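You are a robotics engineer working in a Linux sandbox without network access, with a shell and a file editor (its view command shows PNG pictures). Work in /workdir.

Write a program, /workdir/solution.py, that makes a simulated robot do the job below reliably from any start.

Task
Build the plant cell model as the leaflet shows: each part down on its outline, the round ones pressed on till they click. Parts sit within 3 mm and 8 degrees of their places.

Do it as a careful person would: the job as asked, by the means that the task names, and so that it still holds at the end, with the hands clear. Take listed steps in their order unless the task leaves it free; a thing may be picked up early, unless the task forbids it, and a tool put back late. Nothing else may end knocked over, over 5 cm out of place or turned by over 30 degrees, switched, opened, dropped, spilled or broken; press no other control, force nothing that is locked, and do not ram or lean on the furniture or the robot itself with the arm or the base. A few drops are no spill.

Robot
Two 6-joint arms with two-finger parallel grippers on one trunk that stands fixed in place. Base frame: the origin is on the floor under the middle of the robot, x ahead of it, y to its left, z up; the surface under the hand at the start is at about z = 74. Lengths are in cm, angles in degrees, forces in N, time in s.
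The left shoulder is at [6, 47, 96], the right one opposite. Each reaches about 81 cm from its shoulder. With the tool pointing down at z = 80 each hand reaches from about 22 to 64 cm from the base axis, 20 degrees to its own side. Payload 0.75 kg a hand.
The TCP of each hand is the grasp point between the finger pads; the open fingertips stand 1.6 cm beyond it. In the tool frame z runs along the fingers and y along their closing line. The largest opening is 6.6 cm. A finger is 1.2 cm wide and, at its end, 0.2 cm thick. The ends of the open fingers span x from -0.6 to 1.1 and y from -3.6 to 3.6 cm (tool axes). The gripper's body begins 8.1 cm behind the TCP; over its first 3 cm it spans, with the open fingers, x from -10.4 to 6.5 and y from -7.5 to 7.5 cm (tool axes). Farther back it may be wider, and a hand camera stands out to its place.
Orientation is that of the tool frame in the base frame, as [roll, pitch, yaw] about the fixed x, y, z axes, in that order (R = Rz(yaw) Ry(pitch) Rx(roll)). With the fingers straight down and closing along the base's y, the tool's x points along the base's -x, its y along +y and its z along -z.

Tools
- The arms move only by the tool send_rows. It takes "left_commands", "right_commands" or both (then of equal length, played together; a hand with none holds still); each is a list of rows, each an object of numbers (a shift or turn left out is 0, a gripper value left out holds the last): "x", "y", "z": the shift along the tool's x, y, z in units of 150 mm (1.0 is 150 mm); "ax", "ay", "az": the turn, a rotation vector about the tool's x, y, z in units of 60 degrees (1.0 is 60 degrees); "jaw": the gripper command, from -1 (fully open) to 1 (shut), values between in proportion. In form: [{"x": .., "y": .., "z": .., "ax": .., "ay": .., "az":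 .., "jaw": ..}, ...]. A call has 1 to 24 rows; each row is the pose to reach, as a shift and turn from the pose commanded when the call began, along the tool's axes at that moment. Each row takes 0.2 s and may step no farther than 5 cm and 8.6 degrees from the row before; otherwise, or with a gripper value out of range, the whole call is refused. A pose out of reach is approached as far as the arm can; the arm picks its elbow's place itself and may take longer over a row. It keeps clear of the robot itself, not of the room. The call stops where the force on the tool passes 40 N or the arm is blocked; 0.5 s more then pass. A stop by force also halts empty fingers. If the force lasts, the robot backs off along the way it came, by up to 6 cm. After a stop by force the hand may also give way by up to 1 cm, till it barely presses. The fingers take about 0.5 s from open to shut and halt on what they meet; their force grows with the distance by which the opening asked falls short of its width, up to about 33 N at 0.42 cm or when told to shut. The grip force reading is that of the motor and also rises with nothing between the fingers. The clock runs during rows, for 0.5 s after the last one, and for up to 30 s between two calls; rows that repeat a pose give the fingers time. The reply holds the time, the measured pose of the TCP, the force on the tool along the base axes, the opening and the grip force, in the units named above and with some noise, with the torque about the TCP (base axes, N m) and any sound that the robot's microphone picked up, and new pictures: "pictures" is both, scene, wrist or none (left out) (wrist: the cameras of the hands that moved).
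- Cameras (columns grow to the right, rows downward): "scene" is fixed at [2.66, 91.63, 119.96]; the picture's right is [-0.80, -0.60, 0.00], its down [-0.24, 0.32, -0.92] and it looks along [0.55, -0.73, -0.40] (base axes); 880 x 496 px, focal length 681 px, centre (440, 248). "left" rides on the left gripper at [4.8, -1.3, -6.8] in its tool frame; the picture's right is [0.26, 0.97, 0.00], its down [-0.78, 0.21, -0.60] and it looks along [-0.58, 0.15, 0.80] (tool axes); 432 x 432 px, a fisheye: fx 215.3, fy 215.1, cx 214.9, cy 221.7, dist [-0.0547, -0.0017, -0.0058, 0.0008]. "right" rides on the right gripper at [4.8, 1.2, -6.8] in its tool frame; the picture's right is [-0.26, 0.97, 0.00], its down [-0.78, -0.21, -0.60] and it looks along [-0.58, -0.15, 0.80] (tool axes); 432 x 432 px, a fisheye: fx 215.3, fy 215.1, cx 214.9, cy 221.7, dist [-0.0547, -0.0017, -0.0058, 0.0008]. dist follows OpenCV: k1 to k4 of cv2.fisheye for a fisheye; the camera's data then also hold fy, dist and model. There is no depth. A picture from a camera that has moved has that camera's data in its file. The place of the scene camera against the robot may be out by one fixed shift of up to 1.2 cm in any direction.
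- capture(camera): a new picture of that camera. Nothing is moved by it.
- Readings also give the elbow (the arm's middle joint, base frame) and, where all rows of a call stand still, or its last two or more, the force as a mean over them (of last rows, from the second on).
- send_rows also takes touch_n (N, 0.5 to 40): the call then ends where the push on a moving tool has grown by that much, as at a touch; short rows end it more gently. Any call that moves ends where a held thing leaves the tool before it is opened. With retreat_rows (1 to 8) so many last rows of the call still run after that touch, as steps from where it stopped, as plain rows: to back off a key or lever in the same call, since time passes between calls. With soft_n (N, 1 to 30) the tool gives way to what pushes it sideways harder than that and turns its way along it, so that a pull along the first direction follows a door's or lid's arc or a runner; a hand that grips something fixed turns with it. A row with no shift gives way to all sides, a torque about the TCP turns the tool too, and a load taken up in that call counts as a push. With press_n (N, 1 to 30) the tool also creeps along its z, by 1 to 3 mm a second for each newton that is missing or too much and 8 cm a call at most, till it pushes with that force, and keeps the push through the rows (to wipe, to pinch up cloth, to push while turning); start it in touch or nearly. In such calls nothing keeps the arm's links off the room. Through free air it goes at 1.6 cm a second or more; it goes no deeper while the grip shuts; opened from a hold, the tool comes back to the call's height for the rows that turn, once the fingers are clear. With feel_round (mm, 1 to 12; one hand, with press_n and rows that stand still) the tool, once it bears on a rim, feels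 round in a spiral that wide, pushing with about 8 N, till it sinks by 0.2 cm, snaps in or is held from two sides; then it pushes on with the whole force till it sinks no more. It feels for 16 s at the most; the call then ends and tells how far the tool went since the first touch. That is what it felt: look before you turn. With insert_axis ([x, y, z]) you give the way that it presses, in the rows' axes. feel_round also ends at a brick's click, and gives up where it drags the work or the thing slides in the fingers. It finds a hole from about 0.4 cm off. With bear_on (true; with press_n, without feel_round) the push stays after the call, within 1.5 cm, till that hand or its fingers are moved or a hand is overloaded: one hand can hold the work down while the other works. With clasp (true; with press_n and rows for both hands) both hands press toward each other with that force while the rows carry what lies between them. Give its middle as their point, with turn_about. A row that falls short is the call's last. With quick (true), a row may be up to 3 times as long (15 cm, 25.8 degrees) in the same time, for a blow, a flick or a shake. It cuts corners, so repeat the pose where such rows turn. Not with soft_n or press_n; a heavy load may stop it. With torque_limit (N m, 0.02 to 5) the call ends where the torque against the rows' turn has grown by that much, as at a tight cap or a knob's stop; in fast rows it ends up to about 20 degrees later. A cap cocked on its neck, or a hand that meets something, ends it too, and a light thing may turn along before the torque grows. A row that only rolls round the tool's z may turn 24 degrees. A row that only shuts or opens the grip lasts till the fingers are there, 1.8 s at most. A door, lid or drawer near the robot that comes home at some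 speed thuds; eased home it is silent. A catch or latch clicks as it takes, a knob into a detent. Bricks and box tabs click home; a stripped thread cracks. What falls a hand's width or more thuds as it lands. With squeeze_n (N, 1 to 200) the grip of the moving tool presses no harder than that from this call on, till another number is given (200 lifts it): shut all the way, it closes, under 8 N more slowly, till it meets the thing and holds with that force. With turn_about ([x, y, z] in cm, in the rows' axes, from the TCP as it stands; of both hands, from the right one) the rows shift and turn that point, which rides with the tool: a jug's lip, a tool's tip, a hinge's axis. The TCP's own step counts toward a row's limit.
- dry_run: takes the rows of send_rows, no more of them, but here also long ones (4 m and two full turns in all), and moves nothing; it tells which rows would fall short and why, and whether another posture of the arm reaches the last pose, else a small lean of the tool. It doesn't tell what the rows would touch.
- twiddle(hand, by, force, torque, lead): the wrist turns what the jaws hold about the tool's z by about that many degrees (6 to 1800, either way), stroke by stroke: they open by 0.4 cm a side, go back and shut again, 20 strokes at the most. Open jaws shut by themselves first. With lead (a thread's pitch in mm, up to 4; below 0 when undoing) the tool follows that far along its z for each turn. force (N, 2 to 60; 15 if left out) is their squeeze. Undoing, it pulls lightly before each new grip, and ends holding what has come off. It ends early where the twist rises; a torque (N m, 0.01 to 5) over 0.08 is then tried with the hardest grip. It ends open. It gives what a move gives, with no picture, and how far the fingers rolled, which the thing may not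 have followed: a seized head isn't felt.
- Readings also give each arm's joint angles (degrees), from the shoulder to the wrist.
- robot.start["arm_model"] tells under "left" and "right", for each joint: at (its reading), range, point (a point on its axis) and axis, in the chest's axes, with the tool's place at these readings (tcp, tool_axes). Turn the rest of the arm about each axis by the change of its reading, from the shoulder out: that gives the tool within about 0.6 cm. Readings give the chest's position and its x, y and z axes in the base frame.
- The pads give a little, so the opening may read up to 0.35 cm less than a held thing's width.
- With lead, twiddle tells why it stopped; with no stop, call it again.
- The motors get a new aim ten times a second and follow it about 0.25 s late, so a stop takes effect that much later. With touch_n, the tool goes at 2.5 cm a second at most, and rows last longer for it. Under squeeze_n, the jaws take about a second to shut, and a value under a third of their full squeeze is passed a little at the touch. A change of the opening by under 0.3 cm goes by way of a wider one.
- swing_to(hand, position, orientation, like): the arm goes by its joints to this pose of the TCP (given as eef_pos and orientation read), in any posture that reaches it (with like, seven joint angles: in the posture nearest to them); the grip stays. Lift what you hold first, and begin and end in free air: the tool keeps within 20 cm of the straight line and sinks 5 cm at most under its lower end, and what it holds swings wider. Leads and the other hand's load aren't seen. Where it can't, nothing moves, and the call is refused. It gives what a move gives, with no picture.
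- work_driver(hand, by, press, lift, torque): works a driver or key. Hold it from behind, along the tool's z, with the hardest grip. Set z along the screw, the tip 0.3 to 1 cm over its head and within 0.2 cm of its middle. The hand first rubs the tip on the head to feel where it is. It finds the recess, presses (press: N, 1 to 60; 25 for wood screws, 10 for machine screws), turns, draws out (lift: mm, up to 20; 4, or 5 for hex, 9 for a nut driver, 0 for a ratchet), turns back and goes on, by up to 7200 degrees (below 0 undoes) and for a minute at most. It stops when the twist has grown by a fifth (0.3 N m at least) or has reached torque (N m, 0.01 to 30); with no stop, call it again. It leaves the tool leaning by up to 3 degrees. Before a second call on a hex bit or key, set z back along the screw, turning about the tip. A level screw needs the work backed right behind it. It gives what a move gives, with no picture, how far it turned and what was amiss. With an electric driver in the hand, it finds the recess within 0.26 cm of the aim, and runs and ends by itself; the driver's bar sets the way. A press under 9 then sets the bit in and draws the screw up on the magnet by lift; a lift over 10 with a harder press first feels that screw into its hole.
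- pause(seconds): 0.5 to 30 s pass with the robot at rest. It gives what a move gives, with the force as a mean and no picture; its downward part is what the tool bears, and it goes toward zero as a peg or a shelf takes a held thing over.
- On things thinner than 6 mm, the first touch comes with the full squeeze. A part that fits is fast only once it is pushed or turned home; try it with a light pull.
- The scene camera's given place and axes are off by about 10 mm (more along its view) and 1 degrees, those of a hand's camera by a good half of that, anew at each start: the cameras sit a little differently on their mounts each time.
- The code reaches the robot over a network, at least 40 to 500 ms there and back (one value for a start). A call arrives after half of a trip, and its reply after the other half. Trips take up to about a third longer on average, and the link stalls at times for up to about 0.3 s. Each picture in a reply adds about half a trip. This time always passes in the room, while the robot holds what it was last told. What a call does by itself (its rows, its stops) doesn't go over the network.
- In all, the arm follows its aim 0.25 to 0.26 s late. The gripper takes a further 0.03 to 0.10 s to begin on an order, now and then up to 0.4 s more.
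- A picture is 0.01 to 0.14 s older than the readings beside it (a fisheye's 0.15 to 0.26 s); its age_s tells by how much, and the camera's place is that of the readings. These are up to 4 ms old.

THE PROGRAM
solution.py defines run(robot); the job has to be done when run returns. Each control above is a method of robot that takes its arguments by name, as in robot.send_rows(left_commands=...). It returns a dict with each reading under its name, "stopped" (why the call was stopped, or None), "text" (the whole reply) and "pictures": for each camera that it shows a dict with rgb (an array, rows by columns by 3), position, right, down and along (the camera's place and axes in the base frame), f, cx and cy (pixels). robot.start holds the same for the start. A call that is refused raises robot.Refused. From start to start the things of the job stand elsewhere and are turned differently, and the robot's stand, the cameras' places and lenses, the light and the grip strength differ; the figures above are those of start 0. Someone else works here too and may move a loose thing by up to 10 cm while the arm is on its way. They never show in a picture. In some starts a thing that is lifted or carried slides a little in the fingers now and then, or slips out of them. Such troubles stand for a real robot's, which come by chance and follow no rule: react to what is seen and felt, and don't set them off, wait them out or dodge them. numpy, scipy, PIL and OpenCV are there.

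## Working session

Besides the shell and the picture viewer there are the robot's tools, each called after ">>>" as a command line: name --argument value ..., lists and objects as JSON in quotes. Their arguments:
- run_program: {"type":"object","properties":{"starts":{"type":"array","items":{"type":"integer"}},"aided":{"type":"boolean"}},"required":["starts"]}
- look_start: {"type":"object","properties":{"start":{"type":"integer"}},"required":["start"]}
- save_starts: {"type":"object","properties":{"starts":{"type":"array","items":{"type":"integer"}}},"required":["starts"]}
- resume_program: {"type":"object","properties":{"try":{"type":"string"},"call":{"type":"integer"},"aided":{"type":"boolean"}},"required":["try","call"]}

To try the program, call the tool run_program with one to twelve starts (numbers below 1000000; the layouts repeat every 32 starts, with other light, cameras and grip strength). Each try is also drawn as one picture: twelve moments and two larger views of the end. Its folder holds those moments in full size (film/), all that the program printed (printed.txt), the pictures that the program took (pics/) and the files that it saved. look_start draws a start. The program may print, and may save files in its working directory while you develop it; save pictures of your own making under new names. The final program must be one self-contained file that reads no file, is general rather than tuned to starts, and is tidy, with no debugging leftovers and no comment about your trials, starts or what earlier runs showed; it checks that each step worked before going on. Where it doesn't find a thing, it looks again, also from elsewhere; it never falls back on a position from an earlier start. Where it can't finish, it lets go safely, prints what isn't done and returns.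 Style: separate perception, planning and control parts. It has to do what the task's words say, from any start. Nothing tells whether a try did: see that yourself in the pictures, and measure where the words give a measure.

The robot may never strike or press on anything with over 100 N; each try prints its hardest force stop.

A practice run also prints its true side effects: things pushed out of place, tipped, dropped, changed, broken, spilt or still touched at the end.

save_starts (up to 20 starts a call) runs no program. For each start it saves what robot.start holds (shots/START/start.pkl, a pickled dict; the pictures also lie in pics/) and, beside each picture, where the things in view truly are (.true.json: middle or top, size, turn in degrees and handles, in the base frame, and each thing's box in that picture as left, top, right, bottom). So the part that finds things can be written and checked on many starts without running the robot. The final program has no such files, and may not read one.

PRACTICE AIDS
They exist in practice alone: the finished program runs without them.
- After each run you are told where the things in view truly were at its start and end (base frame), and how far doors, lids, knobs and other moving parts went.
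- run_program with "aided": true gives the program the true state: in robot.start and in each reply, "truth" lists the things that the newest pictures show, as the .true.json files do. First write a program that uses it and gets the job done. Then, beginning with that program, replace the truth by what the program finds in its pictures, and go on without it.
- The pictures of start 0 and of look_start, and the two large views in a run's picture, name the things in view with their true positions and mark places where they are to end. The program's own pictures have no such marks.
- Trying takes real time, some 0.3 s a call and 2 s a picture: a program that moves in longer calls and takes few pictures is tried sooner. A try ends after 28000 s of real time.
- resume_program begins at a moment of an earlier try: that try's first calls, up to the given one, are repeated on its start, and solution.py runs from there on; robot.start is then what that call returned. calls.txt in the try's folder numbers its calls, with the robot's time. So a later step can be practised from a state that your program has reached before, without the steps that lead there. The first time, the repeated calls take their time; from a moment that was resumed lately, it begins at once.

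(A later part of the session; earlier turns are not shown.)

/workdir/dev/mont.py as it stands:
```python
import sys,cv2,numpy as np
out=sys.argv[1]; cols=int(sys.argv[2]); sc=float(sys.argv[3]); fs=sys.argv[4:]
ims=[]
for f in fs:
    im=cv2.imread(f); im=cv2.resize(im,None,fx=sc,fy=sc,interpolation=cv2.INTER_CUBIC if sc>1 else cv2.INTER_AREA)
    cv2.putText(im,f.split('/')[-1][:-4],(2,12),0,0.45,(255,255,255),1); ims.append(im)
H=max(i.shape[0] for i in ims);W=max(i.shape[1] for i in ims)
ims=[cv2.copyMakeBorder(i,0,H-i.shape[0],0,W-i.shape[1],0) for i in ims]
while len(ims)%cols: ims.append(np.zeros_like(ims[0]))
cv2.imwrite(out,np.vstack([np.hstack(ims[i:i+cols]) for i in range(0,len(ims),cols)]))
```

View /workdir/v/m199.png

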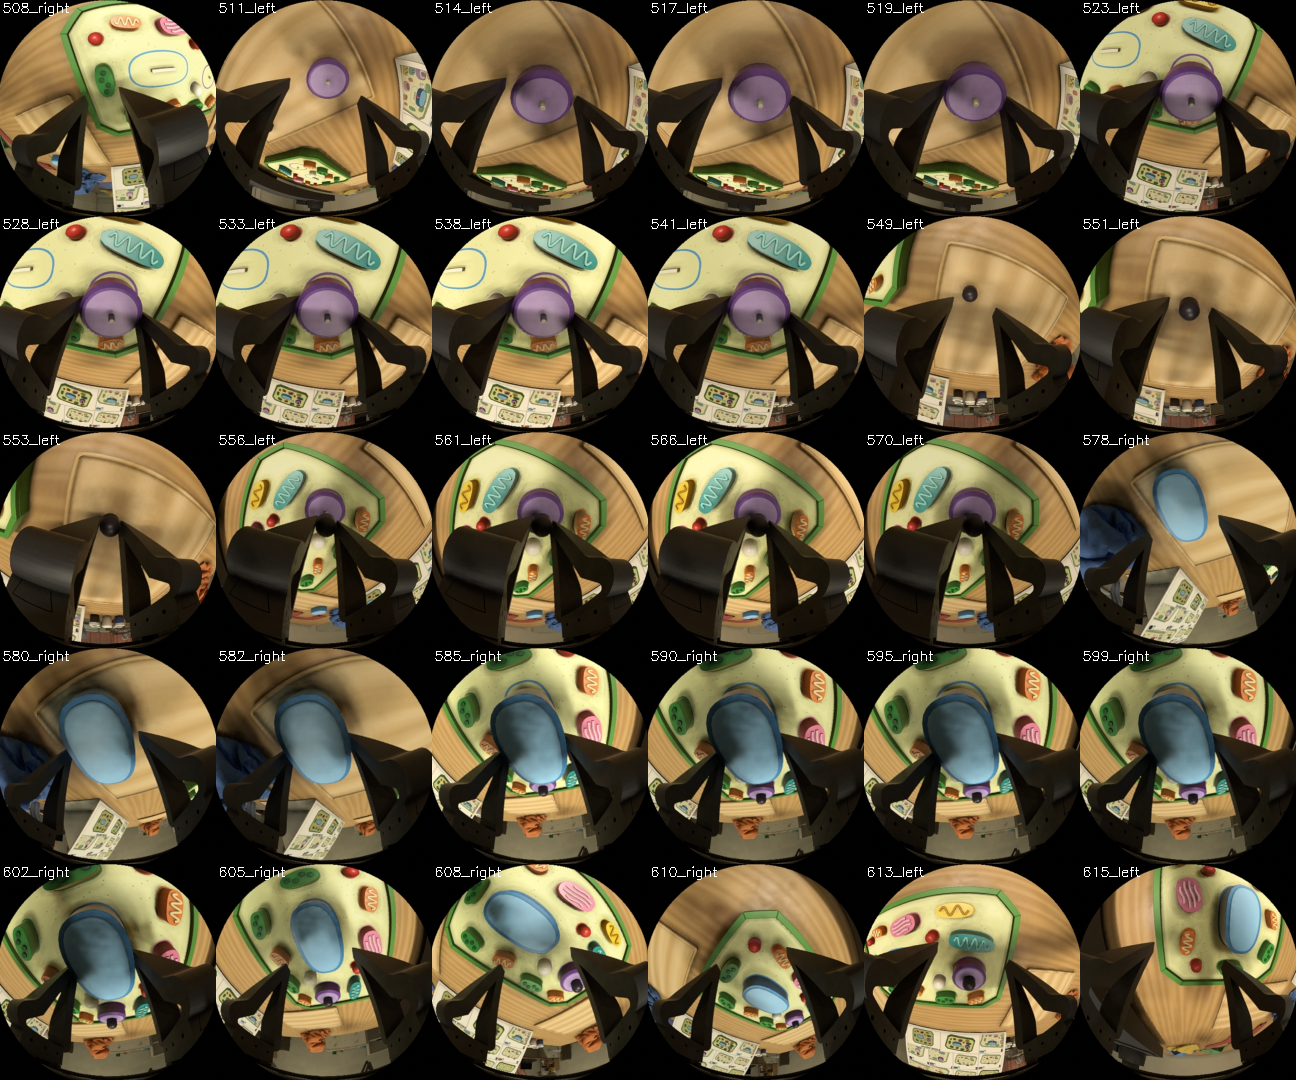

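View /workdir/v/m207.png

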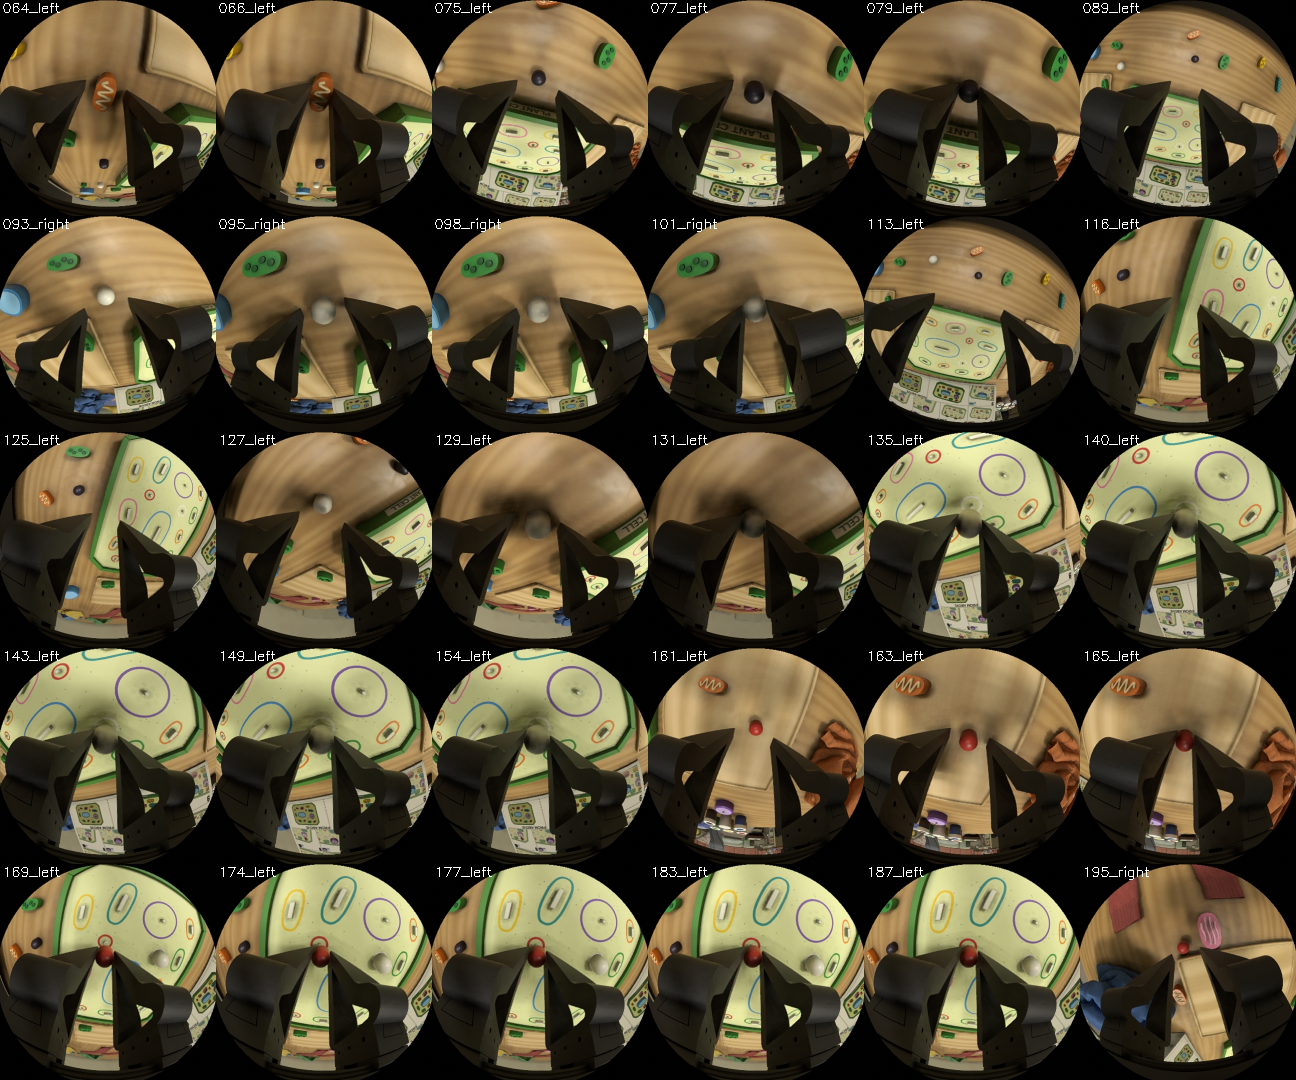

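```bash
cd /workdir; cmp solution.py dev/final_035.py
```

```text
(no output)
```

>>> run_program --starts '[224,225,226,227,228,229,230,232,233,234,235,236]'

```text
start 224: the program ran to its end; ended at 1045 s after 641 calls; force stops 0; side effects: none; picture: runs/036_start224/film.png
truly, at the start (base frame, cm): cell base middle [56.8, 11.7, 75.3], turned -95.0 degrees; blue vacuole middle [51.5, -14.9, 75.9], turned 162.0 degrees; green chloroplast middle [37.8, -1.6, 74.9], turned -10.0 degrees; green chloroplast middle [37.9, 47.6, 74.9], turned 82.0 degrees; green chloroplast middle [32.6, -20.0, 74.9], turned -150.0 degrees; orange mitochondrion middle [34.9, 35.1, 74.9], turned -164.0 degrees; orange mitochondrion middle [44.7, -31.6, 74.9], turned 8.0 degrees; orange mitochondrion middle [76.1, 50.4, 74.9], turned -48.0 degrees; pink golgi body middle [41.7, -8.5, 74.9], turned 176.0 degrees; teal reticulum middle [56.0, 35.6, 75.5], turned -133.0 degrees; yellow reticulum middle [50.7, 49.9, 75.5], turned -93.0 degrees; purple nucleus middle [66.6, 35.6, 76.0], turned 31.0 degrees; red vesicle middle [58.5, 44.8, 75.5], turned -76.0 degrees; red vesicle middle [63.9, -9.3, 75.5], turned 47.0 degrees; white starch grain middle [39.7, -27.2, 75.0], turned -90.0 degrees; black nucleolus middle [76.8, 43.2, 74.8], turned -83.0 degrees
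truly, at the end (base frame, cm): cell base middle [36.1, 12.1, 75.3], turned -94.0 degrees; blue vacuole middle [35.9, 9.0, 77.3], turned -93.0 degrees; green chloroplast middle [42.2, 3.9, 76.9], turned -109.0 degrees; green chloroplast middle [43.9, 15.8, 76.9], turned -86.0 degrees; green chloroplast middle [35.3, 0.8, 76.9], turned -4.0 degrees; orange mitochondrion middle [43.9, 21.6, 76.9], turned 116.0 degrees; orange mitochondrion middle [28.8, 5.4, 76.9], turned 75.0 degrees; orange mitochondrion middle [42.4, 9.9, 76.9], turned -73.0 degrees; pink golgi body middle [29.5, 11.8, 76.9], turned -83.0 degrees; teal reticulum middle [33.0, 21.1, 76.9], turned 79.0 degrees; yellow reticulum middle [28.8, 19.2, 76.9], turned -94.0 degrees; purple nucleus middle [38.4, 20.6, 77.5], turned -93.0 degrees; red vesicle middle [29.9, 1.5, 76.9], turned 117.0 degrees; red vesicle middle [32.1, 15.8, 76.9], turned 94.0 degrees; white starch grain middle [39.9, 15.5, 77.0], turned -89.0 degrees; black nucleolus middle [38.4, 20.6, 79.1], turned -5.0 degrees

start 225: the program ran to its end; ended at 944 s after 469 calls; force stops 0; side effects: none; picture: runs/036_start225/film.png
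truly, at the start (base frame, cm): cell base middle [51.0, 3.0, 75.3], turned -90.0 degrees; blue vacuole middle [60.9, -30.6, 75.9], turned 81.0 degrees; green chloroplast middle [34.5, -29.2, 74.9], turned -179.0 degrees; green chloroplast middle [56.6, 23.6, 75.5], turned 9.0 degrees; green chloroplast middle [36.0, -18.5, 74.9], turned 33.0 degrees; orange mitochondrion middle [31.2, -4.8, 74.9], turned 148.0 degrees; orange mitochondrion middle [41.1, -40.5, 74.9], turned 1.0 degrees; orange mitochondrion middle [49.9, 44.5, 74.9], turned 155.0 degrees; pink golgi body middle [47.6, -21.2, 75.5], turned 19.0 degrees; teal reticulum middle [27.2, 31.5, 74.9], turned -89.0 degrees; yellow reticulum middle [66.6, 47.8, 74.9], turned 65.0 degrees; purple nucleus middle [72.4, 32.5, 75.4], turned 89.0 degrees; red vesicle middle [36.9, 18.0, 74.9], turned -103.0 degrees; red vesicle middle [54.1, -33.0, 75.5], turned -137.0 degrees; white starch grain middle [64.3, -14.1, 75.0], turned -156.0 degrees; black nucleolus middle [56.9, 34.4, 75.4], turned 162.0 degrees
truly, at the end (base frame, cm): cell base middle [36.7, 3.4, 75.3], turned -89.0 degrees; blue vacuole middle [36.9, 0.2, 77.3], turned 91.0 degrees; green chloroplast middle [36.9, -7.9, 76.9], turned -179.0 degrees; green chloroplast middle [44.2, 7.7, 76.9], turned -81.0 degrees; green chloroplast middle [43.5, -4.3, 76.9], turned 76.0 degrees; orange mitochondrion middle [30.1, -3.9, 76.9], turned 79.0 degrees; orange mitochondrion middle [43.2, 1.7, 76.9], turned 110.0 degrees; orange mitochondrion middle [43.8, 13.5, 76.9], turned 121.0 degrees; pink golgi body middle [30.1, 2.5, 76.9], turned 101.0 degrees; teal reticulum middle [33.0, 12.1, 76.9], turned -97.0 degrees; yellow reticulum middle [29.0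, 9.9, 76.9], turned 91.0 degrees; purple nucleus middle [38.4, 12.0, 77.5], turned 149.0 degrees; red vesicle middle [32.5, 6.8, 76.9], turned 93.0 degrees; red vesicle middle [31.4, -7.7, 76.9], turned 12.0 degrees; white starch grain middle [40.3, 7.1, 77.0], turned -108.0 degrees; black nucleolus middle [38.4, 12.0, 79.1], turned -136.0 degrees

start 226: the program ran to its end; ended at 984 s after 591 calls; force stops 0; side effects: none; picture: runs/036_start226/film.png
truly, at the start (base frame, cm): cell base middle [47.6, 2.6, 75.3], turned -176.0 degrees; blue vacuole middle [55.4, -31.5, 75.9], turned -9.0 degrees; green chloroplast middle [38.9, -40.1, 74.9], turned -137.0 degrees; green chloroplast middle [35.2, 21.7, 74.9], turned 142.0 degrees; green chloroplast middle [35.1, -13.9, 74.9], turned 156.0 degrees; orange mitochondrion middle [56.6, 43.9, 74.9], turned 6.0 degrees; orange mitochondrion middle [47.8, -42.7, 74.9], turned -64.0 degrees; orange mitochondrion middle [68.4, 37.4, 74.9], turned -102.0 degrees; pink golgi body middle [47.6, -13.2, 74.9], turned 17.0 degrees; teal reticulum middle [52.4, 36.4, 75.5], turned 57.0 degrees; yellow reticulum middle [37.1, 40.0, 74.9], turned -130.0 degrees; purple nucleus middle [55.3, 26.4, 76.0], turned -105.0 degrees; red vesicle middle [54.4, 18.5, 74.9], turned 18.0 degrees; red vesicle middle [33.9, -20.0, 74.9], turned -175.0 degrees; white starch grain middle [37.0, -34.4, 75.0], turned 109.0 degrees; black nucleolus middle [43.7, 35.0, 75.4], turned -88.0 degrees
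truly, at the end (base frame, cm): cell base middle [39.1, 2.4, 75.3], turned -176.0 degrees; blue vacuole middle [35.9, 2.2, 77.3], turned -177.0 degrees; green chloroplast middle [31.7, -4.7, 76.9], turned 169.0 degrees; green chloroplast middle [27.8, 1.6, 76.9], turned 94.0 degrees; green chloroplast middle [43.8, -4.8, 76.9], turned 12.0 degrees; orange mitochondrion middle [31.5, 8.7, 76.9], turned 172.0 degrees; orange mitochondrion middle [49.5, -4.2, 76.9], turned 34.0 degrees; orange mitochondrion middle [37.7, -4.1, 76.9], turned -157.0 degrees; pink golgi body middle [37.8, 8.9, 76.9], turned 12.0 degrees; teal reticulum middle [47.6, 6.5, 76.9], turned 176.0 degrees; yellow reticulum middle [45.2, 10.5, 76.9], turned -176.0 degrees; purple nucleus middle [47.8, 1.1, 77.5], turned -119.0 degrees; red vesicle middle [42.2, 6.8, 76.9], turned 38.0 degrees; red vesicle middle [27.7, 7.2, 76.9], turned 173.0 degrees; white starch grain middle [42.9, -1.0, 77.0], turned -173.0 degrees; black nucleolus middle [47.8, 1.1, 79.1], turned -25.0 degrees

start 227: the program ran to its end; ended at 981 s after 514 calls; force stops 0; side effects: none; picture: runs/036_start227/film.png
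truly, at the start (base frame, cm): cell base middle [42.5, 0.4, 75.3], turned -10.0 degrees; blue vacuole middle [51.9, -30.2, 75.9], turned -67.0 degrees; green chloroplast middle [44.1, -43.6, 74.9], turned -156.0 degrees; green chloroplast middle [41.2, 37.5, 75.5], turned -87.0 degrees; green chloroplast middle [58.0, -18.5, 75.5], turned -32.0 degrees; orange mitochondrion middle [63.8, 17.1, 74.9], turned -104.0 degrees; orange mitochondrion middle [42.3, -30.8, 75.5], turned 121.0 degrees; orange mitochondrion middle [34.4, 25.8, 74.9], turned 136.0 degrees; pink golgi body middle [65.1, -39.8, 74.9], turned 86.0 degrees; teal reticulum middle [45.2, 25.9, 75.5], turned -26.0 degrees; yellow reticulum middle [68.9, 31.7, 74.9], turned -77.0 degrees; purple nucleus middle [69.1, 41.9, 75.4], turned -18.0 degrees; red vesicle middle [52.5, 30.3, 75.5], turned -33.0 degrees; red vesicle middle [64.0, -12.5, 74.9], turned -62.0 degrees; white starch grain middle [36.6, -18.2, 75.0], turned 74.0 degrees; black nucleolus middle [55.8, 25.0, 75.4], turned -34.0 degrees
truly, at the end (base frame, cm): cell base middle [39.9, 0.0, 75.3], turned -11.0 degrees; blue vacuole middle [43.1, -0.4, 77.3], turned 169.0 degrees; green chloroplast middle [48.8, 5.1, 76.9], turned -26.0 degrees; green chloroplast middle [37.2, 8.2, 76.9], turned 177.0 degrees; green chloroplast middle [51.0, -2.1, 76.9], turned 79.0 degrees; orange mitochondrion middle [42.8, 6.0, 76.9], turned -171.0 degrees; orange mitochondrion middle [45.8, -8.0, 76.9], turned 157.0 degrees; orange mitochondrion middle [31.4, 9.0, 76.9], turned -161.0 degrees; pink golgi body middle [39.5, -6.5, 76.9], turned 178.0 degrees; teal reticulum middle [30.6, -1.9, 76.9], turned -19.0 degrees; yellow reticulum middle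 [32.0, -6.3, 76.9], turned -11.0 degrees; purple nucleus middle [31.8, 3.4, 77.5], turned -73.0 degrees; red vesicle middle [35.8, -3.5, 76.9], turned -65.0 degrees; red vesicle middle [49.7, -7.4, 76.9], turned -43.0 degrees; white starch grain middle [37.0, 4.2, 77.0], turned 5.0 degrees; black nucleolus middle [31.8, 3.4, 79.1], turned 89.0 degrees

start 228: the program ran to its end; ended at 755 s after 449 calls; force stops 0; side effects: none; picture: runs/036_start228/film.png
truly, at the start (base frame, cm): cell base middle [51.0, -7.0, 75.3], turned -90.0 degrees; blue vacuole middle [61.0, -39.8, 75.9], turned -88.0 degrees; green chloroplast middle [31.4, -37.8, 74.9], turned -11.0 degrees; green chloroplast middle [51.9, 25.9, 75.5], turned 119.0 degrees; green chloroplast middle [35.0, -18.5, 74.9], turned -126.0 degrees; orange mitochondrion middle [33.6, 18.8, 74.9], turned -99.0 degrees; orange mitochondrion middle [29.5, -30.5, 74.9], turned -99.0 degrees; orange mitochondrion middle [44.6, 14.6, 75.5], turned 132.0 degrees; pink golgi body middle [40.7, -50.7, 74.9], turned 15.0 degrees; teal reticulum middle [43.3, 27.1, 75.5], turned -88.0 degrees; yellow reticulum middle [29.9, 11.5, 74.9], turned 53.0 degrees; purple nucleus middle [60.4, 24.7, 76.0], turned 126.0 degrees; red vesicle middle [48.2, 31.6, 75.5], turned -170.0 degrees; red vesicle middle [65.5, -22.0, 74.9], turned 92.0 degrees; white starch grain middle [52.4, -27.6, 75.6], turned -48.0 degrees; black nucleolus middle [47.1, 24.2, 75.4], turned 152.0 degrees
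truly, at the end (base frame, cm): cell base middle [37.2, -5.4, 75.3], turned -90.0 degrees; blue vacuole middle [37.2, -8.6, 77.3], turned 91.0 degrees; green chloroplast middle [37.3, -16.7, 76.9], turned 0.0 degrees; green chloroplast middle [44.7, -1.2, 76.9], turned 99.0 degrees; green chloroplast middle [43.9, -13.2, 76.9], turned -104.0 degrees; orange mitochondrion middle [30.4, -12.7, 76.9], turned -102.0 degrees; orange mitochondrion middle [43.6, -7.2, 76.9], turned 110.0 degrees; orange mitochondrion middle [44.4, 4.6, 76.9], turned 120.0 degrees; pink golgi body middle [30.6, -6.3, 76.9], turned 100.0 degrees; teal reticulum middle [33.6, 3.3, 76.9], turned -98.0 degrees; yellow reticulum middle [29.4, 1.1, 76.9], turned -90.0 degrees; purple nucleus middle [38.9, 3.2, 77.5], turned 83.0 degrees; red vesicle middle [33.0, -2.1, 76.9], turned 100.0 degrees; red vesicle middle [31.7, -16.5, 76.9], turned -156.0 degrees; white starch grain middle [40.8, -1.8, 77.0], turned -80.0 degrees; black nucleolus middle [38.9, 3.2, 79.1], turned -13.0 degrees

start 229: the program ran to its end; ended at 790 s after 492 calls; force stops 0; side effects: none; picture: runs/036_start229/film.png
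truly, at the start (base frame, cm): cell base middle [45.2, 7.1, 75.3], turned -175.0 degrees; blue vacuole middle [53.0, -32.7, 75.9], turned 159.0 degrees; green chloroplast middle [34.0, -17.4, 74.9], turned -5.0 degrees; green chloroplast middle [42.6, 25.0, 75.5], turned 102.0 degrees; green chloroplast middle [60.4, -23.8, 75.5], turned 109.0 degrees; orange mitochondrion middle [34.7, 32.4, 74.9], turned 130.0 degrees; orange mitochondrion middle [34.7, -33.6, 74.9], turned -133.0 degrees; orange mitochondrion middle [68.7, 35.1, 74.9], turned -52.0 degrees; pink golgi body middle [35.1, -40.7, 74.9], turned 155.0 degrees; teal reticulum middle [37.2, 49.4, 74.9], turned 134.0 degrees; yellow reticulum middle [46.8, 25.9, 75.5], turned -102.0 degrees; purple nucleus middle [45.9, 39.7, 76.0], turned -101.0 degrees; red vesicle middle [64.0, 19.5, 74.9], turned 124.0 degrees; red vesicle middle [63.6, -12.0, 74.9], turned 8.0 degrees; white starch grain middle [63.4, -41.4, 75.0], turned -136.0 degrees; black nucleolus middle [47.4, 33.5, 75.4], turned -123.0 degrees
truly, at the end (base frame, cm): cell base middle [40.1, 6.5, 75.3], turned -176.0 degrees; blue vacuole middle [36.9, 6.3, 77.3], turned -176.0 degrees; green chloroplast middle [32.8, -0.6, 76.9], turned -11.0 degrees; green chloroplast middle [28.9, 5.8, 76.9], turned 94.0 degrees; green chloroplast middle [44.8, -0.6, 76.9], turned 12.0 degrees; orange mitochondrion middle [32.5, 12.9, 76.9], turned 172.0 degrees; orange mitochondrion middle [50.6, 0.0, 76.9], turned 34.0 degrees; orange mitochondrion middle [38.7, 0.0, 76.9], turned 24.0 degrees; pink golgi body middle [38.9, 13.1, 76.9], turned -166.0 degrees; teal reticulum middle [48.7, 10.7, 76.9], turned 176.0 degrees; yellow reticulum middle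 [46.2, 14.6, 76.9], turned -176.0 degrees; purple nucleus middle [48.8, 5.3, 77.5], turned -126.0 degrees; red vesicle middle [43.2, 11.0, 76.9], turned 106.0 degrees; red vesicle middle [28.8, 11.3, 76.9], turned 43.0 degrees; white starch grain middle [43.9, 3.2, 77.0], turned -72.0 degrees; black nucleolus middle [48.8, 5.3, 79.1], turned -179.0 degrees

start 230: the program ran to its end; ended at 1067 s after 543 calls; force stops 0; side effects: none; picture: runs/036_start230/film.png
truly, at the start (base frame, cm): cell base middle [51.8, -18.3, 75.3], turned 87.0 degrees; blue vacuole middle [57.0, -51.5, 75.9], turned -5.0 degrees; green chloroplast middle [35.6, -33.4, 74.9], turned -153.0 degrees; green chloroplast middle [28.1, 12.3, 74.9], turned 47.0 degrees; green chloroplast middle [59.5, -42.0, 75.5], turned 5.0 degrees; orange mitochondrion middle [37.4, 26.7, 74.9], turned 57.0 degrees; orange mitochondrion middle [36.6, -23.4, 74.9], turned -77.0 degrees; orange mitochondrion middle [32.6, -8.2, 74.9], turned -56.0 degrees; pink golgi body middle [24.6, -37.4, 74.9], turned 88.0 degrees; teal reticulum middle [62.1, 15.2, 75.5], turned -80.0 degrees; yellow reticulum middle [34.7, 4.7, 74.9], turned -160.0 degrees; purple nucleus middle [68.7, 10.6, 75.4], turned -161.0 degrees; red vesicle middle [46.1, 31.4, 74.9], turned -112.0 degrees; red vesicle middle [51.6, -61.7, 74.9], turned -4.0 degrees; white starch grain middle [44.3, -47.8, 75.6], turned 106.0 degrees; black nucleolus middle [56.4, 8.4, 75.4], turned -30.0 degrees
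truly, at the end (base frame, cm): cell base middle [37.0, -18.5, 75.3], turned 87.0 degrees; blue vacuole middle [37.3, -15.3, 77.3], turned 87.0 degrees; green chloroplast middle [37.7, -7.2, 76.9], turned 177.0 degrees; green chloroplast middle [30.8, -10.3, 76.9], turned 72.0 degrees; green chloroplast middle [29.3, -22.2, 76.9], turned 95.0 degrees; orange mitochondrion middle [44.2, -11.7, 76.9], turned 75.0 degrees; orange mitochondrion middle [30.7, -16.3, 76.9], turned -73.0 degrees; orange mitochondrion middle [29.3, -28.1, 76.9], turned -63.0 degrees; pink golgi body middle [43.7, -18.0, 76.9], turned 96.0 degrees; teal reticulum middle [40.1, -27.5, 76.9], turned 79.0 degrees; yellow reticulum middle [44.4, -25.5, 76.9], turned -93.0 degrees; purple nucleus middle [34.7, -27.0, 77.5], turned 70.0 degrees; red vesicle middle [43.1, -7.8, 76.9], turned 124.0 degrees; red vesicle middle [41.0, -22.1, 76.9], turned 67.0 degrees; white starch grain middle [33.2, -21.9, 77.0], turned -170.0 degrees; black nucleolus middle [34.7, -27.0, 79.1], turned 140.0 degrees

start 232: the program ran to its end; ended at 1089 s after 638 calls; force stops 0; side effects: none; picture: runs/036_start232/film.png
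truly, at the start (base frame, cm): cell base middle [48.2, -0.7, 75.3], turned -171.0 degrees; blue vacuole middle [59.2, -25.5, 75.9], turned -38.0 degrees; green chloroplast middle [43.2, -43.3, 74.9], turned 75.0 degrees; green chloroplast middle [48.9, 32.8, 75.5], turned 151.0 degrees; green chloroplast middle [43.4, -25.4, 75.5], turned -44.0 degrees; orange mitochondrion middle [60.0, 39.0, 75.5], turned -121.0 degrees; orange mitochondrion middle [29.6, -26.7, 74.9], turned -8.0 degrees; orange mitochondrion middle [48.7, 19.7, 74.9], turned -162.0 degrees; pink golgi body middle [31.5, -36.4, 74.9], turned -40.0 degrees; teal reticulum middle [69.8, 42.7, 74.9], turned -72.0 degrees; yellow reticulum middle [30.1, 16.2, 74.9], turned 15.0 degrees; purple nucleus middle [68.4, 29.7, 75.4], turned -40.0 degrees; red vesicle middle [23.7, 25.4, 74.9], turned 92.0 degrees; red vesicle middle [38.5, -19.7, 74.9], turned 156.0 degrees; white starch grain middle [50.6, -25.3, 75.6], turned 26.0 degrees; black nucleolus middle [61.5, 24.4, 75.4], turned -45.0 degrees
truly, at the end (base frame, cm): cell base middle [40.1, 0.1, 75.3], turned -168.0 degrees; blue vacuole middle [37.0, -0.5, 77.3], turned 12.0 degrees; green chloroplast middle [33.9, -7.9, 76.9], turned -3.0 degrees; green chloroplast middle [29.1, -2.2, 76.9], turned 102.0 degrees; green chloroplast middle [45.8, -6.4, 76.9], turned -160.0 degrees; orange mitochondrion middle [51.4, -4.9, 76.9], turned -138.0 degrees; orange mitochondrion middle [39.7, -6.5, 76.9], turned 32.0 degrees; orange mitochondrion middle [31.7, 5.3, 76.9], turned 180.0 degrees; pink golgi body middle [38.0, 6.4, 76.9], turned -159.0 degrees; teal reticulum middle [48.0, 5.4, 76.9], turned 4.0 degrees; yellow reticulum middle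 [45.0, 9.0, 76.9], turned 12.0 degrees; purple nucleus middle [48.9, 0.1, 77.5], turned -74.0 degrees; red vesicle middle [42.6, 4.9, 76.9], turned -46.0 degrees; red vesicle middle [28.2, 3.2, 76.9], turned 108.0 degrees; white starch grain middle [44.4, -2.7, 77.0], turned 52.0 degrees; black nucleolus middle [48.9, 0.1, 79.1], turned -16.0 degrees

start 233: the program ran to its end; ended at 987 s after 489 calls; force stops 0; side effects: none; picture: runs/036_start233/film.png
truly, at the start (base frame, cm): cell base middle [48.4, 4.3, 75.3], turned -157.0 degrees; blue vacuole middle [59.0, -29.7, 75.9], turned -8.0 degrees; green chloroplast middle [42.4, -18.2, 75.5], turned -6.0 degrees; green chloroplast middle [48.5, 24.1, 75.5], turned -14.0 degrees; green chloroplast middle [49.7, -42.7, 74.9], turned 148.0 degrees; orange mitochondrion middle [46.9, 37.8, 75.5], turned -103.0 degrees; orange mitochondrion middle [33.9, -42.2, 74.9], turned -52.0 degrees; orange mitochondrion middle [36.5, 24.4, 74.9], turned 106.0 degrees; pink golgi body middle [47.7, -30.1, 75.5], turned 112.0 degrees; teal reticulum middle [60.4, 39.6, 75.5], turned -71.0 degrees; yellow reticulum middle [30.8, 25.0, 74.9], turned -58.0 degrees; purple nucleus middle [72.0, 33.0, 75.4], turned 17.0 degrees; red vesicle middle [73.7, 27.2, 74.9], turned -161.0 degrees; red vesicle middle [32.3, -24.8, 74.9], turned -66.0 degrees; white starch grain middle [32.7, -15.6, 75.0], turned 157.0 degrees; black nucleolus middle [53.6, 39.9, 75.4], turned 129.0 degrees
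truly, at the end (base frame, cm): cell base middle [40.8, 4.3, 75.3], turned -157.0 degrees; blue vacuole middle [37.9, 3.1, 77.3], turned 23.0 degrees; green chloroplast middle [47.7, -0.9, 76.9], turned 31.0 degrees; green chloroplast middle [30.5, -0.2, 76.9], turned -67.0 degrees; green chloroplast middle [36.3, -4.8, 76.9], turned -172.0 degrees; orange mitochondrion middle [31.6, 7.7, 76.9], turned 11.0 degrees; orange mitochondrion middle [41.8, -2.2, 76.9], turned -137.0 degrees; orange mitochondrion middle [52.9, 1.7, 76.9], turned 53.0 degrees; pink golgi body middle [37.5, 10.1, 76.9], turned -147.0 degrees; teal reticulum middle [47.5, 11.1, 76.9], turned -165.0 degrees; yellow reticulum middle [43.9, 14.0, 76.9], turned 23.0 degrees; purple nucleus middle [49.5, 6.1, 77.5], turned -3.0 degrees; red vesicle middle [42.3, 9.5, 76.9], turned -1.0 degrees; red vesicle middle [28.6, 5.0, 76.9], turned 32.0 degrees; white starch grain middle [45.6, 2.5, 77.0], turned -119.0 degrees; black nucleolus middle [49.5, 6.1, 79.1], turned 90.0 degrees

start 234: the program ran to its end; ended at 820 s after 438 calls; force stops 0; side effects: none; picture: runs/036_start234/film.png
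truly, at the start (base frame, cm): cell base middle [52.7, -6.9, 75.3], turned -94.0 degrees; blue vacuole middle [57.0, -41.5, 75.9], turned -5.0 degrees; green chloroplast middle [60.5, -34.3, 75.5], turned -51.0 degrees; green chloroplast middle [49.6, 17.3, 75.5], turned -113.0 degrees; green chloroplast middle [65.2, -52.2, 74.9], turned 58.0 degrees; orange mitochondrion middle [68.8, 18.3, 74.9], turned -48.0 degrees; orange mitochondrion middle [41.0, -50.2, 74.9], turned 55.0 degrees; orange mitochondrion middle [59.2, 23.5, 75.5], turned -8.0 degrees; pink golgi body middle [57.4, -28.9, 75.5], turned 9.0 degrees; teal reticulum middle [48.5, 26.9, 75.5], turned -173.0 degrees; yellow reticulum middle [74.0, 23.7, 74.9], turned -107.0 degrees; purple nucleus middle [27.5, 16.3, 75.4], turned -117.0 degrees; red vesicle middle [54.8, 24.3, 75.5], turned 160.0 degrees; red vesicle middle [33.6, -43.7, 74.9], turned 110.0 degrees; white starch grain middle [33.1, -31.2, 75.0], turned 41.0 degrees; black nucleolus middle [35.5, -14.4, 74.8], turned -26.0 degrees
truly, at the end (base frame, cm): cell base middle [37.4, -7.4, 75.3], turned -95.0 degrees; blue vacuole middle [37.2, -10.5, 77.3], turned 86.0 degrees; green chloroplast middle [36.4, -18.6, 76.9], turned 175.0 degrees; green chloroplast middle [45.2, -3.8, 76.9], turned -87.0 degrees; green chloroplast middle [43.3, -15.7, 76.9], turned 70.0 degrees; orange mitochondrion middle [43.6, -9.7, 76.9], turned -75.0 degrees; orange mitochondrion middle [30.0, -13.9, 76.9], turned 73.0 degrees; orange mitochondrion middle [45.4, 2.0, 76.9], turned -66.0 degrees; pink golgi body middle [30.8, -7.6, 76.9], turned 95.0 degrees; teal reticulum middle [34.6, 1.7, 76.9], turned 77.0 degrees; yellow reticulum middle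 [30.3, -0.2, 76.9], turned 85.0 degrees; purple nucleus middle [39.9, 1.1, 77.5], turned -107.0 degrees; red vesicle middle [33.5, -3.6, 76.9], turned 140.0 degrees; red vesicle middle [31.0, -17.8, 76.9], turned 150.0 degrees; white starch grain middle [41.3, -4.1, 77.0], turned 172.0 degrees; black nucleolus middle [39.9, 1.1, 79.1], turned 43.0 degrees

start 235: the program ran to its end; ended at 838 s after 488 calls; force stops 0; side effects: none; picture: runs/036_start235/film.png
truly, at the start (base frame, cm): cell base middle [39.7, -1.0, 75.3], turned -90.0 degrees; blue vacuole middle [57.0, -36.5, 75.9], turned -5.0 degrees; green chloroplast middle [55.2, -23.6, 75.5], turned -143.0 degrees; green chloroplast middle [52.1, 19.0, 75.5], turned -157.0 degrees; green chloroplast middle [49.3, -19.6, 74.9], turned -10.0 degrees; orange mitochondrion middle [42.1, 21.1, 75.5], turned -165.0 degrees; orange mitochondrion middle [48.0, -47.8, 74.9], turned 165.0 degrees; orange mitochondrion middle [49.2, 32.1, 75.5], turned 80.0 degrees; pink golgi body middle [24.6, -33.4, 74.9], turned 175.0 degrees; teal reticulum middle [43.4, 33.2, 75.5], turned -70.0 degrees; yellow reticulum middle [42.0, 46.5, 74.9], turned 117.0 degrees; purple nucleus middle [60.6, 34.9, 76.0], turned 92.0 degrees; red vesicle middle [73.9, 28.6, 74.9], turned 62.0 degrees; red vesicle middle [49.2, -26.3, 75.5], turned -90.0 degrees; white starch grain middle [66.8, -31.7, 75.0], turned 108.0 degrees; black nucleolus middle [46.9, 20.6, 75.4], turned -43.0 degrees
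truly, at the end (base frame, cm): cell base middle [39.7, -1.0, 75.3], turned -90.0 degrees; blue vacuole middle [39.7, -4.2, 77.3], turned 91.0 degrees; green chloroplast middle [46.3, -8.8, 76.9], turned -105.0 degrees; green chloroplast middle [47.2, 3.1, 76.9], turned 97.0 degrees; green chloroplast middle [39.7, -12.3, 76.9], turned 0.0 degrees; orange mitochondrion middle [46.9, 9.0, 76.9], turned 120.0 degrees; orange mitochondrion middle [32.9, -8.2, 76.9], turned -102.0 degrees; orange mitochondrion middle [46.1, -2.8, 76.9], turned 109.0 degrees; pink golgi body middle [33.1, -1.8, 76.9], turned 100.0 degrees; teal reticulum middle [36.1, 7.8, 76.9], turned -98.0 degrees; yellow reticulum middle [32.0, 5.6, 76.9], turned 90.0 degrees; purple nucleus middle [41.5, 7.6, 77.5], turned -88.0 degrees; red vesicle middle [35.5, 2.4, 76.9], turned 67.0 degrees; red vesicle middle [34.1, -12.0, 76.9], turned 0.0 degrees; white starch grain middle [43.3, 2.6, 77.0], turned -147.0 degrees; black nucleolus middle [41.5, 7.6, 79.1], turned -122.0 degrees

start 236: the program ran to its end; ended at 862 s after 544 calls; force stops 0; side effects: none; picture: runs/036_start236/film.png
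truly, at the start (base frame, cm): cell base middle [52.5, 3.4, 75.3], turned -92.0 degrees; blue vacuole middle [55.9, -40.7, 75.3], turned -2.0 degrees; green chloroplast middle [29.9, -32.0, 74.9], turned 31.0 degrees; green chloroplast middle [30.2, 13.1, 74.9], turned 131.0 degrees; green chloroplast middle [57.3, -25.1, 75.5], turned 78.0 degrees; orange mitochondrion middle [28.2, 25.0, 74.9], turned -167.0 degrees; orange mitochondrion middle [44.1, -40.4, 74.9], turned -156.0 degrees; orange mitochondrion middle [54.9, 40.1, 75.5], turned 50.0 degrees; pink golgi body middle [55.1, -33.9, 75.5], turned 4.0 degrees; teal reticulum middle [57.1, 30.2, 75.5], turned 119.0 degrees; yellow reticulum middle [42.1, 26.7, 75.5], turned 83.0 degrees; purple nucleus middle [67.0, 32.4, 75.4], turned -168.0 degrees; red vesicle middle [34.3, 35.6, 74.9], turned 71.0 degrees; red vesicle middle [60.0, -17.3, 75.5], turned 173.0 degrees; white starch grain middle [31.0, 4.7, 75.0], turned -31.0 degrees; black nucleolus middle [47.3, 33.5, 75.4], turned 50.0 degrees
truly, at the end (base frame, cm): cell base middle [45.1, 5.0, 75.3], turned -93.0 degrees; blue vacuole middle [44.9, 1.9, 77.3], turned 88.0 degrees; green chloroplast middle [44.6, -6.2, 76.9], turned 177.0 degrees; green chloroplast middle [52.8, 8.9, 76.9], turned -85.0 degrees; green chloroplast middle [51.4, -3.0, 76.9], turned 72.0 degrees; orange mitochondrion middle [51.4, 3.0, 76.9], turned -73.0 degrees; orange mitochondrion middle [38.0, -1.8, 76.9], turned -104.0 degrees; orange mitochondrion middle [52.8, 14.7, 76.9], turned 117.0 degrees; pink golgi body middle [38.5, 4.6, 76.9], turned 98.0 degrees; teal reticulum middle [41.9, 14.0, 76.9], turned 79.0 degrees; yellow reticulum middle [37.7,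 12.0, 76.9], turned -93.0 degrees; purple nucleus middle [47.3, 13.5, 77.5], turned 180.0 degrees; red vesicle middle [41.1, 8.6, 76.9], turned 99.0 degrees; red vesicle middle [39.1, -5.7, 76.9], turned -174.0 degrees; white starch grain middle [48.9, 8.5, 77.0], turned -5.0 degrees; black nucleolus middle [47.3, 13.5, 79.1], turned 168.0 degrees
```

```bash
cd /workdir; cmp solution.py dev/final_035.py && echo same; cat runs/036_*/printed.txt | head; cd dev; python3 chk.py <<'E'
224: 36.1 12.1 -94|35.9 9.0 77.3 -93,42.2 3.9 76.9 -109,43.9 15.8 76.9 -86,35.3 0.8 76.9 -4,43.9 21.6 76.9 116,28.8 5.4 76.9 75,42.4 9.9 76.9 -73,29.5 11.8 76.9 -83,33.0 21.1 76.9 79,28.8 19.2 76.9 -94,38.4 20.6 77.5 -93,29.9 1.5 76.9 117,32.1 15.8 76.9 94,39.9 15.5 77.0 -89,38.4 20.6 79.1 -5
225: 36.7 3.4 -89|36.9 0.2 77.3 91,36.9 -7.9 76.9 -179,44.2 7.7 76.9 -81,43.5 -4.3 76.9 76,30.1 -3.9 76.9 79,43.2 1.7 76.9 110,43.8 13.5 76.9 121,30.1 2.5 76.9 101,33.0 12.1 76.9 -97,29.0 9.9 76.9 91,38.4 12.0 77.5 149,32.5 6.8 76.9 93,31.4 -7.7 76.9 12,40.3 7.1 77.0 -108,38.4 12.0 79.1 -136
226: 39.1 2.4 -176|35.9 2.2 77.3 -177,31.7 -4.7 76.9 169,27.8 1.6 76.9 94,43.8 -4.8 76.9 12,31.5 8.7 76.9 172,49.5 -4.2 76.9 34,37.7 -4.1 76.9 -157,37.8 8.9 76.9 12,47.6 6.5 76.9 176,45.2 10.5 76.9 -176,47.8 1.1 77.5 -119,42.2 6.8 76.9 38,27.7 7.2 76.9 173,42.9 -1.0 77.0 -173,47.8 1.1 79.1 -25
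227: 39.9 0.0 -11|43.1 -0.4 77.3 169,48.8 5.1 76.9 -26,37.2 8.2 76.9 177,51.0 -2.1 76.9 79,42.8 6.0 76.9 -171,45.8 -8.0 76.9 157,31.4 9.0 76.9 -161,39.5 -6.5 76.9 178,30.6 -1.9 76.9 -19,32.0 -6.3 76.9 -11,31.8 3.4 77.5 -73,35.8 -3.5 76.9 -65,49.7 -7.4 76.9 -43,37.0 4.2 77.0 5,31.8 3.4 79.1 89
228: 37.2 -5.4 -90|37.2 -8.6 77.3 91,37.3 -16.7 76.9 0,44.7 -1.2 76.9 99,43.9 -13.2 76.9 -104,30.4 -12.7 76.9 -102,43.6 -7.2 76.9 110,44.4 4.6 76.9 120,30.6 -6.3 76.9 100,33.6 3.3 76.9 -98,29.4 1.1 76.9 -90,38.9 3.2 77.5 83,33.0 -2.1 76.9 100,31.7 -16.5 76.9 -156,40.8 -1.8 77.0 -80,38.9 3.2 79.1 -13
229: 40.1 6.5 -176|36.9 6.3 77.3 -176,32.8 -0.6 76.9 -11,28.9 5.8 76.9 94,44.8 -0.6 76.9 12,32.5 12.9 76.9 172,50.6 0.0 76.9 34,38.7 0.0 76.9 24,38.9 13.1 76.9 -166,48.7 10.7 76.9 176,46.2 14.6 76.9 -176,48.8 5.3 77.5 -126,43.2 11.0 76.9 106,28.8 11.3 76.9 43,43.9 3.2 77.0 -72,48.8 5.3 79.1 -179
230: 37.0 -18.5 87|37.3 -15.3 77.3 87,37.7 -7.2 76.9 177,30.8 -10.3 76.9 72,29.3 -22.2 76.9 95,44.2 -11.7 76.9 75,30.7 -16.3 76.9 -73,29.3 -28.1 76.9 -63,43.7 -18.0 76.9 96,40.1 -27.5 76.9 79,44.4 -25.5 76.9 -93,34.7 -27.0 77.5 70,43.1 -7.8 76.9 124,41.0 -22.1 76.9 67,33.2 -21.9 77.0 -170,34.7 -27.0 79.1 140
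232: 40.1 0.1 -168|37.0 -0.5 77.3 12,33.9 -7.9 76.9 -3,29.1 -2.2 76.9 102,45.8 -6.4 76.9 -160,51.4 -4.9 76.9 -138,39.7 -6.5 76.9 32,31.7 5.3 76.9 180,38.0 6.4 76.9 -159,48.0 5.4 76.9 4,45.0 9.0 76.9 12,48.9 0.1 77.5 -74,42.6 4.9 76.9 -46,28.2 3.2 76.9 108,44.4 -2.7 77.0 52,48.9 0.1 79.1 -16
233: 40.8 4.3 -157|37.9 3.1 77.3 23,47.7 -0.9 76.9 31,30.5 -0.2 76.9 -67,36.3 -4.8 76.9 -172,31.6 7.7 76.9 11,41.8 -2.2 76.9 -137,52.9 1.7 76.9 53,37.5 10.1 76.9 -147,47.5 11.1 76.9 -165,43.9 14.0 76.9 23,49.5 6.1 77.5 -3,42.3 9.5 76.9 -1,28.6 5.0 76.9 32,45.6 2.5 77.0 -119,49.5 6.1 79.1 90
234: 37.4 -7.4 -95|37.2 -10.5 77.3 86,36.4 -18.6 76.9 175,45.2 -3.8 76.9 -87,43.3 -15.7 76.9 70,43.6 -9.7 76.9 -75,30.0 -13.9 76.9 73,45.4 2.0 76.9 -66,30.8 -7.6 76.9 95,34.6 1.7 76.9 77,30.3 -0.2 76.9 85,39.9 1.1 77.5 -107,33.5 -3.6 76.9 140,31.0 -17.8 76.9 150,41.3 -4.1 77.0 172,39.9 1.1 79.1 43
235: 39.7 -1.0 -90|39.7 -4.2 77.3 91,46.3 -8.8 76.9 -105,47.2 3.1 76.9 97,39.7 -12.3 76.9 0,46.9 9.0 76.9 120,32.9 -8.2 76.9 -102,46.1 -2.8 76.9 109,33.1 -1.8 76.9 100,36.1 7.8 76.9 -98,32.0 5.6 76.9 90,41.5 7.6 77.5 -88,35.5 2.4 76.9 67,34.1 -12.0 76.9 0,43.3 2.6 77.0 -147,41.5 7.6 79.1 -122
236: 45.1 5.0 -93|44.9 1.9 77.3 88,44.6 -6.2 76.9 177,52.8 8.9 76.9 -85,51.4 -3.0 76.9 72,51.4 3.0 76.9 -73,38.0 -1.8 76.9 -104,52.8 14.7 76.9 117,38.5 4.6 76.9 98,41.9 14.0 76.9 79,37.7 12.0 76.9 -93,47.3 13.5 77.5 180,41.1 8.6 76.9 99,39.1 -5.7 76.9 -174,48.9 8.5 77.0 -5,47.3 13.5 79.1 168
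E
```

```text
same
224 OK  worst 1.3 mm (tea), 1 deg, dz 0 mm
225 OK  worst 1.4 mm (vac), 1 deg, dz 0 mm
226 OK  worst 1.4 mm (mit), 2 deg, dz 0 mm
227 OK  worst 2.2 mm (vac), 1 deg, dz 0 mm
228 OK  worst 1.4 mm (yel), 1 deg, dz 0 mm
229 OK  worst 1.3 mm (mit), 0 deg, dz 0 mm
230 OK  worst 1.3 mm (vac), 1 deg, dz 0 mm
232 OK  worst 1.0 mm (chl), 1 deg, dz 0 mm
233 OK  worst 1.8 mm (mit), 0 deg, dz 0 mm
234 OK  worst 1.2 mm (vac), 1 deg, dz 0 mm
235 OK  worst 1.0 mm (ves), 1 deg, dz 0 mm
236 OK  worst 1.8 mm (chl), 1 deg, dz 0 mm
```

```bash
cd /workdir; python3 dev/mont.py v/ends.png 4 0.5 $(for d in runs/036_*; do ls $d/film/11_*.png; done); grep -nE "open\(|pickle|truth|\.load\(|imwrite|print\(|TODO|debug" solution.py; grep -n '#' solution.py | grep -v '====' | cut -c1-140
```

```text
833:    def footprint(self, margin=0.0):
1053:            self.paint(loose, part.footprint(1.2), 1)
1054:        self.paint(spanned, np.vstack([base_corners(views[-1].base)] + [part.footprint(3.0) for part in parts]), 1)
1159:    def reopen(self, slot):
1366:                terrain.paint(self.kit, part.footprint(), part.body[:, 2].max())
2134:            self.bench.reopen(slot)
2286:            self.bench.reopen(slot)
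2444:            self.bench.reopen(slot)
2525:                part = bench.reopen(slot)
2575:            print(f"Stopped, because {setback}.")
2577:        print("Not in place:", ", ".join(slot.kind.name for slot in builder.bench.open_slots))
22:# The kit, as the leaflet shows it
159:# Geometry
296:# Perception: pictures
529:# Perception: the cell base
667:# Perception: the parts
1034:# Perception: the table
1112:# Perception: what is known of the table
1203:# The arms' geometry and its calibration
1344:# Planning
1723:# Control: one arm
1942:# Control: looking round
2138:# Control: handling the parts
2448:# The job
```

View /workdir/v/ends.png

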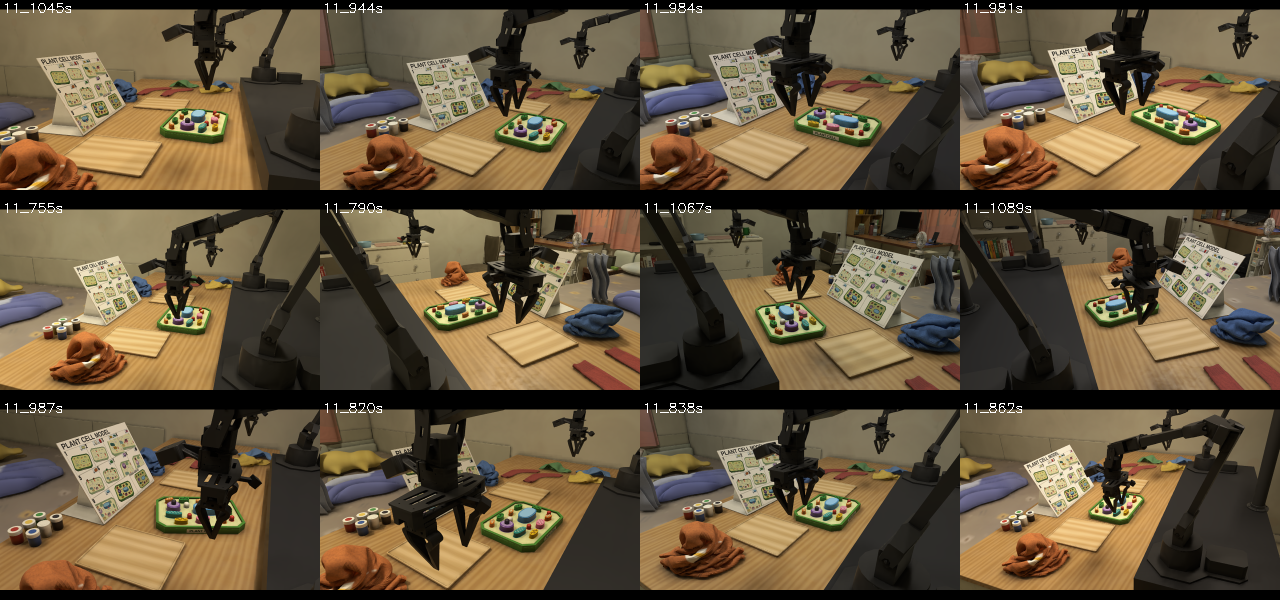

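```bash
cd /workdir; cmp solution.py dev/final_035.py
```

```text
(no output)
```

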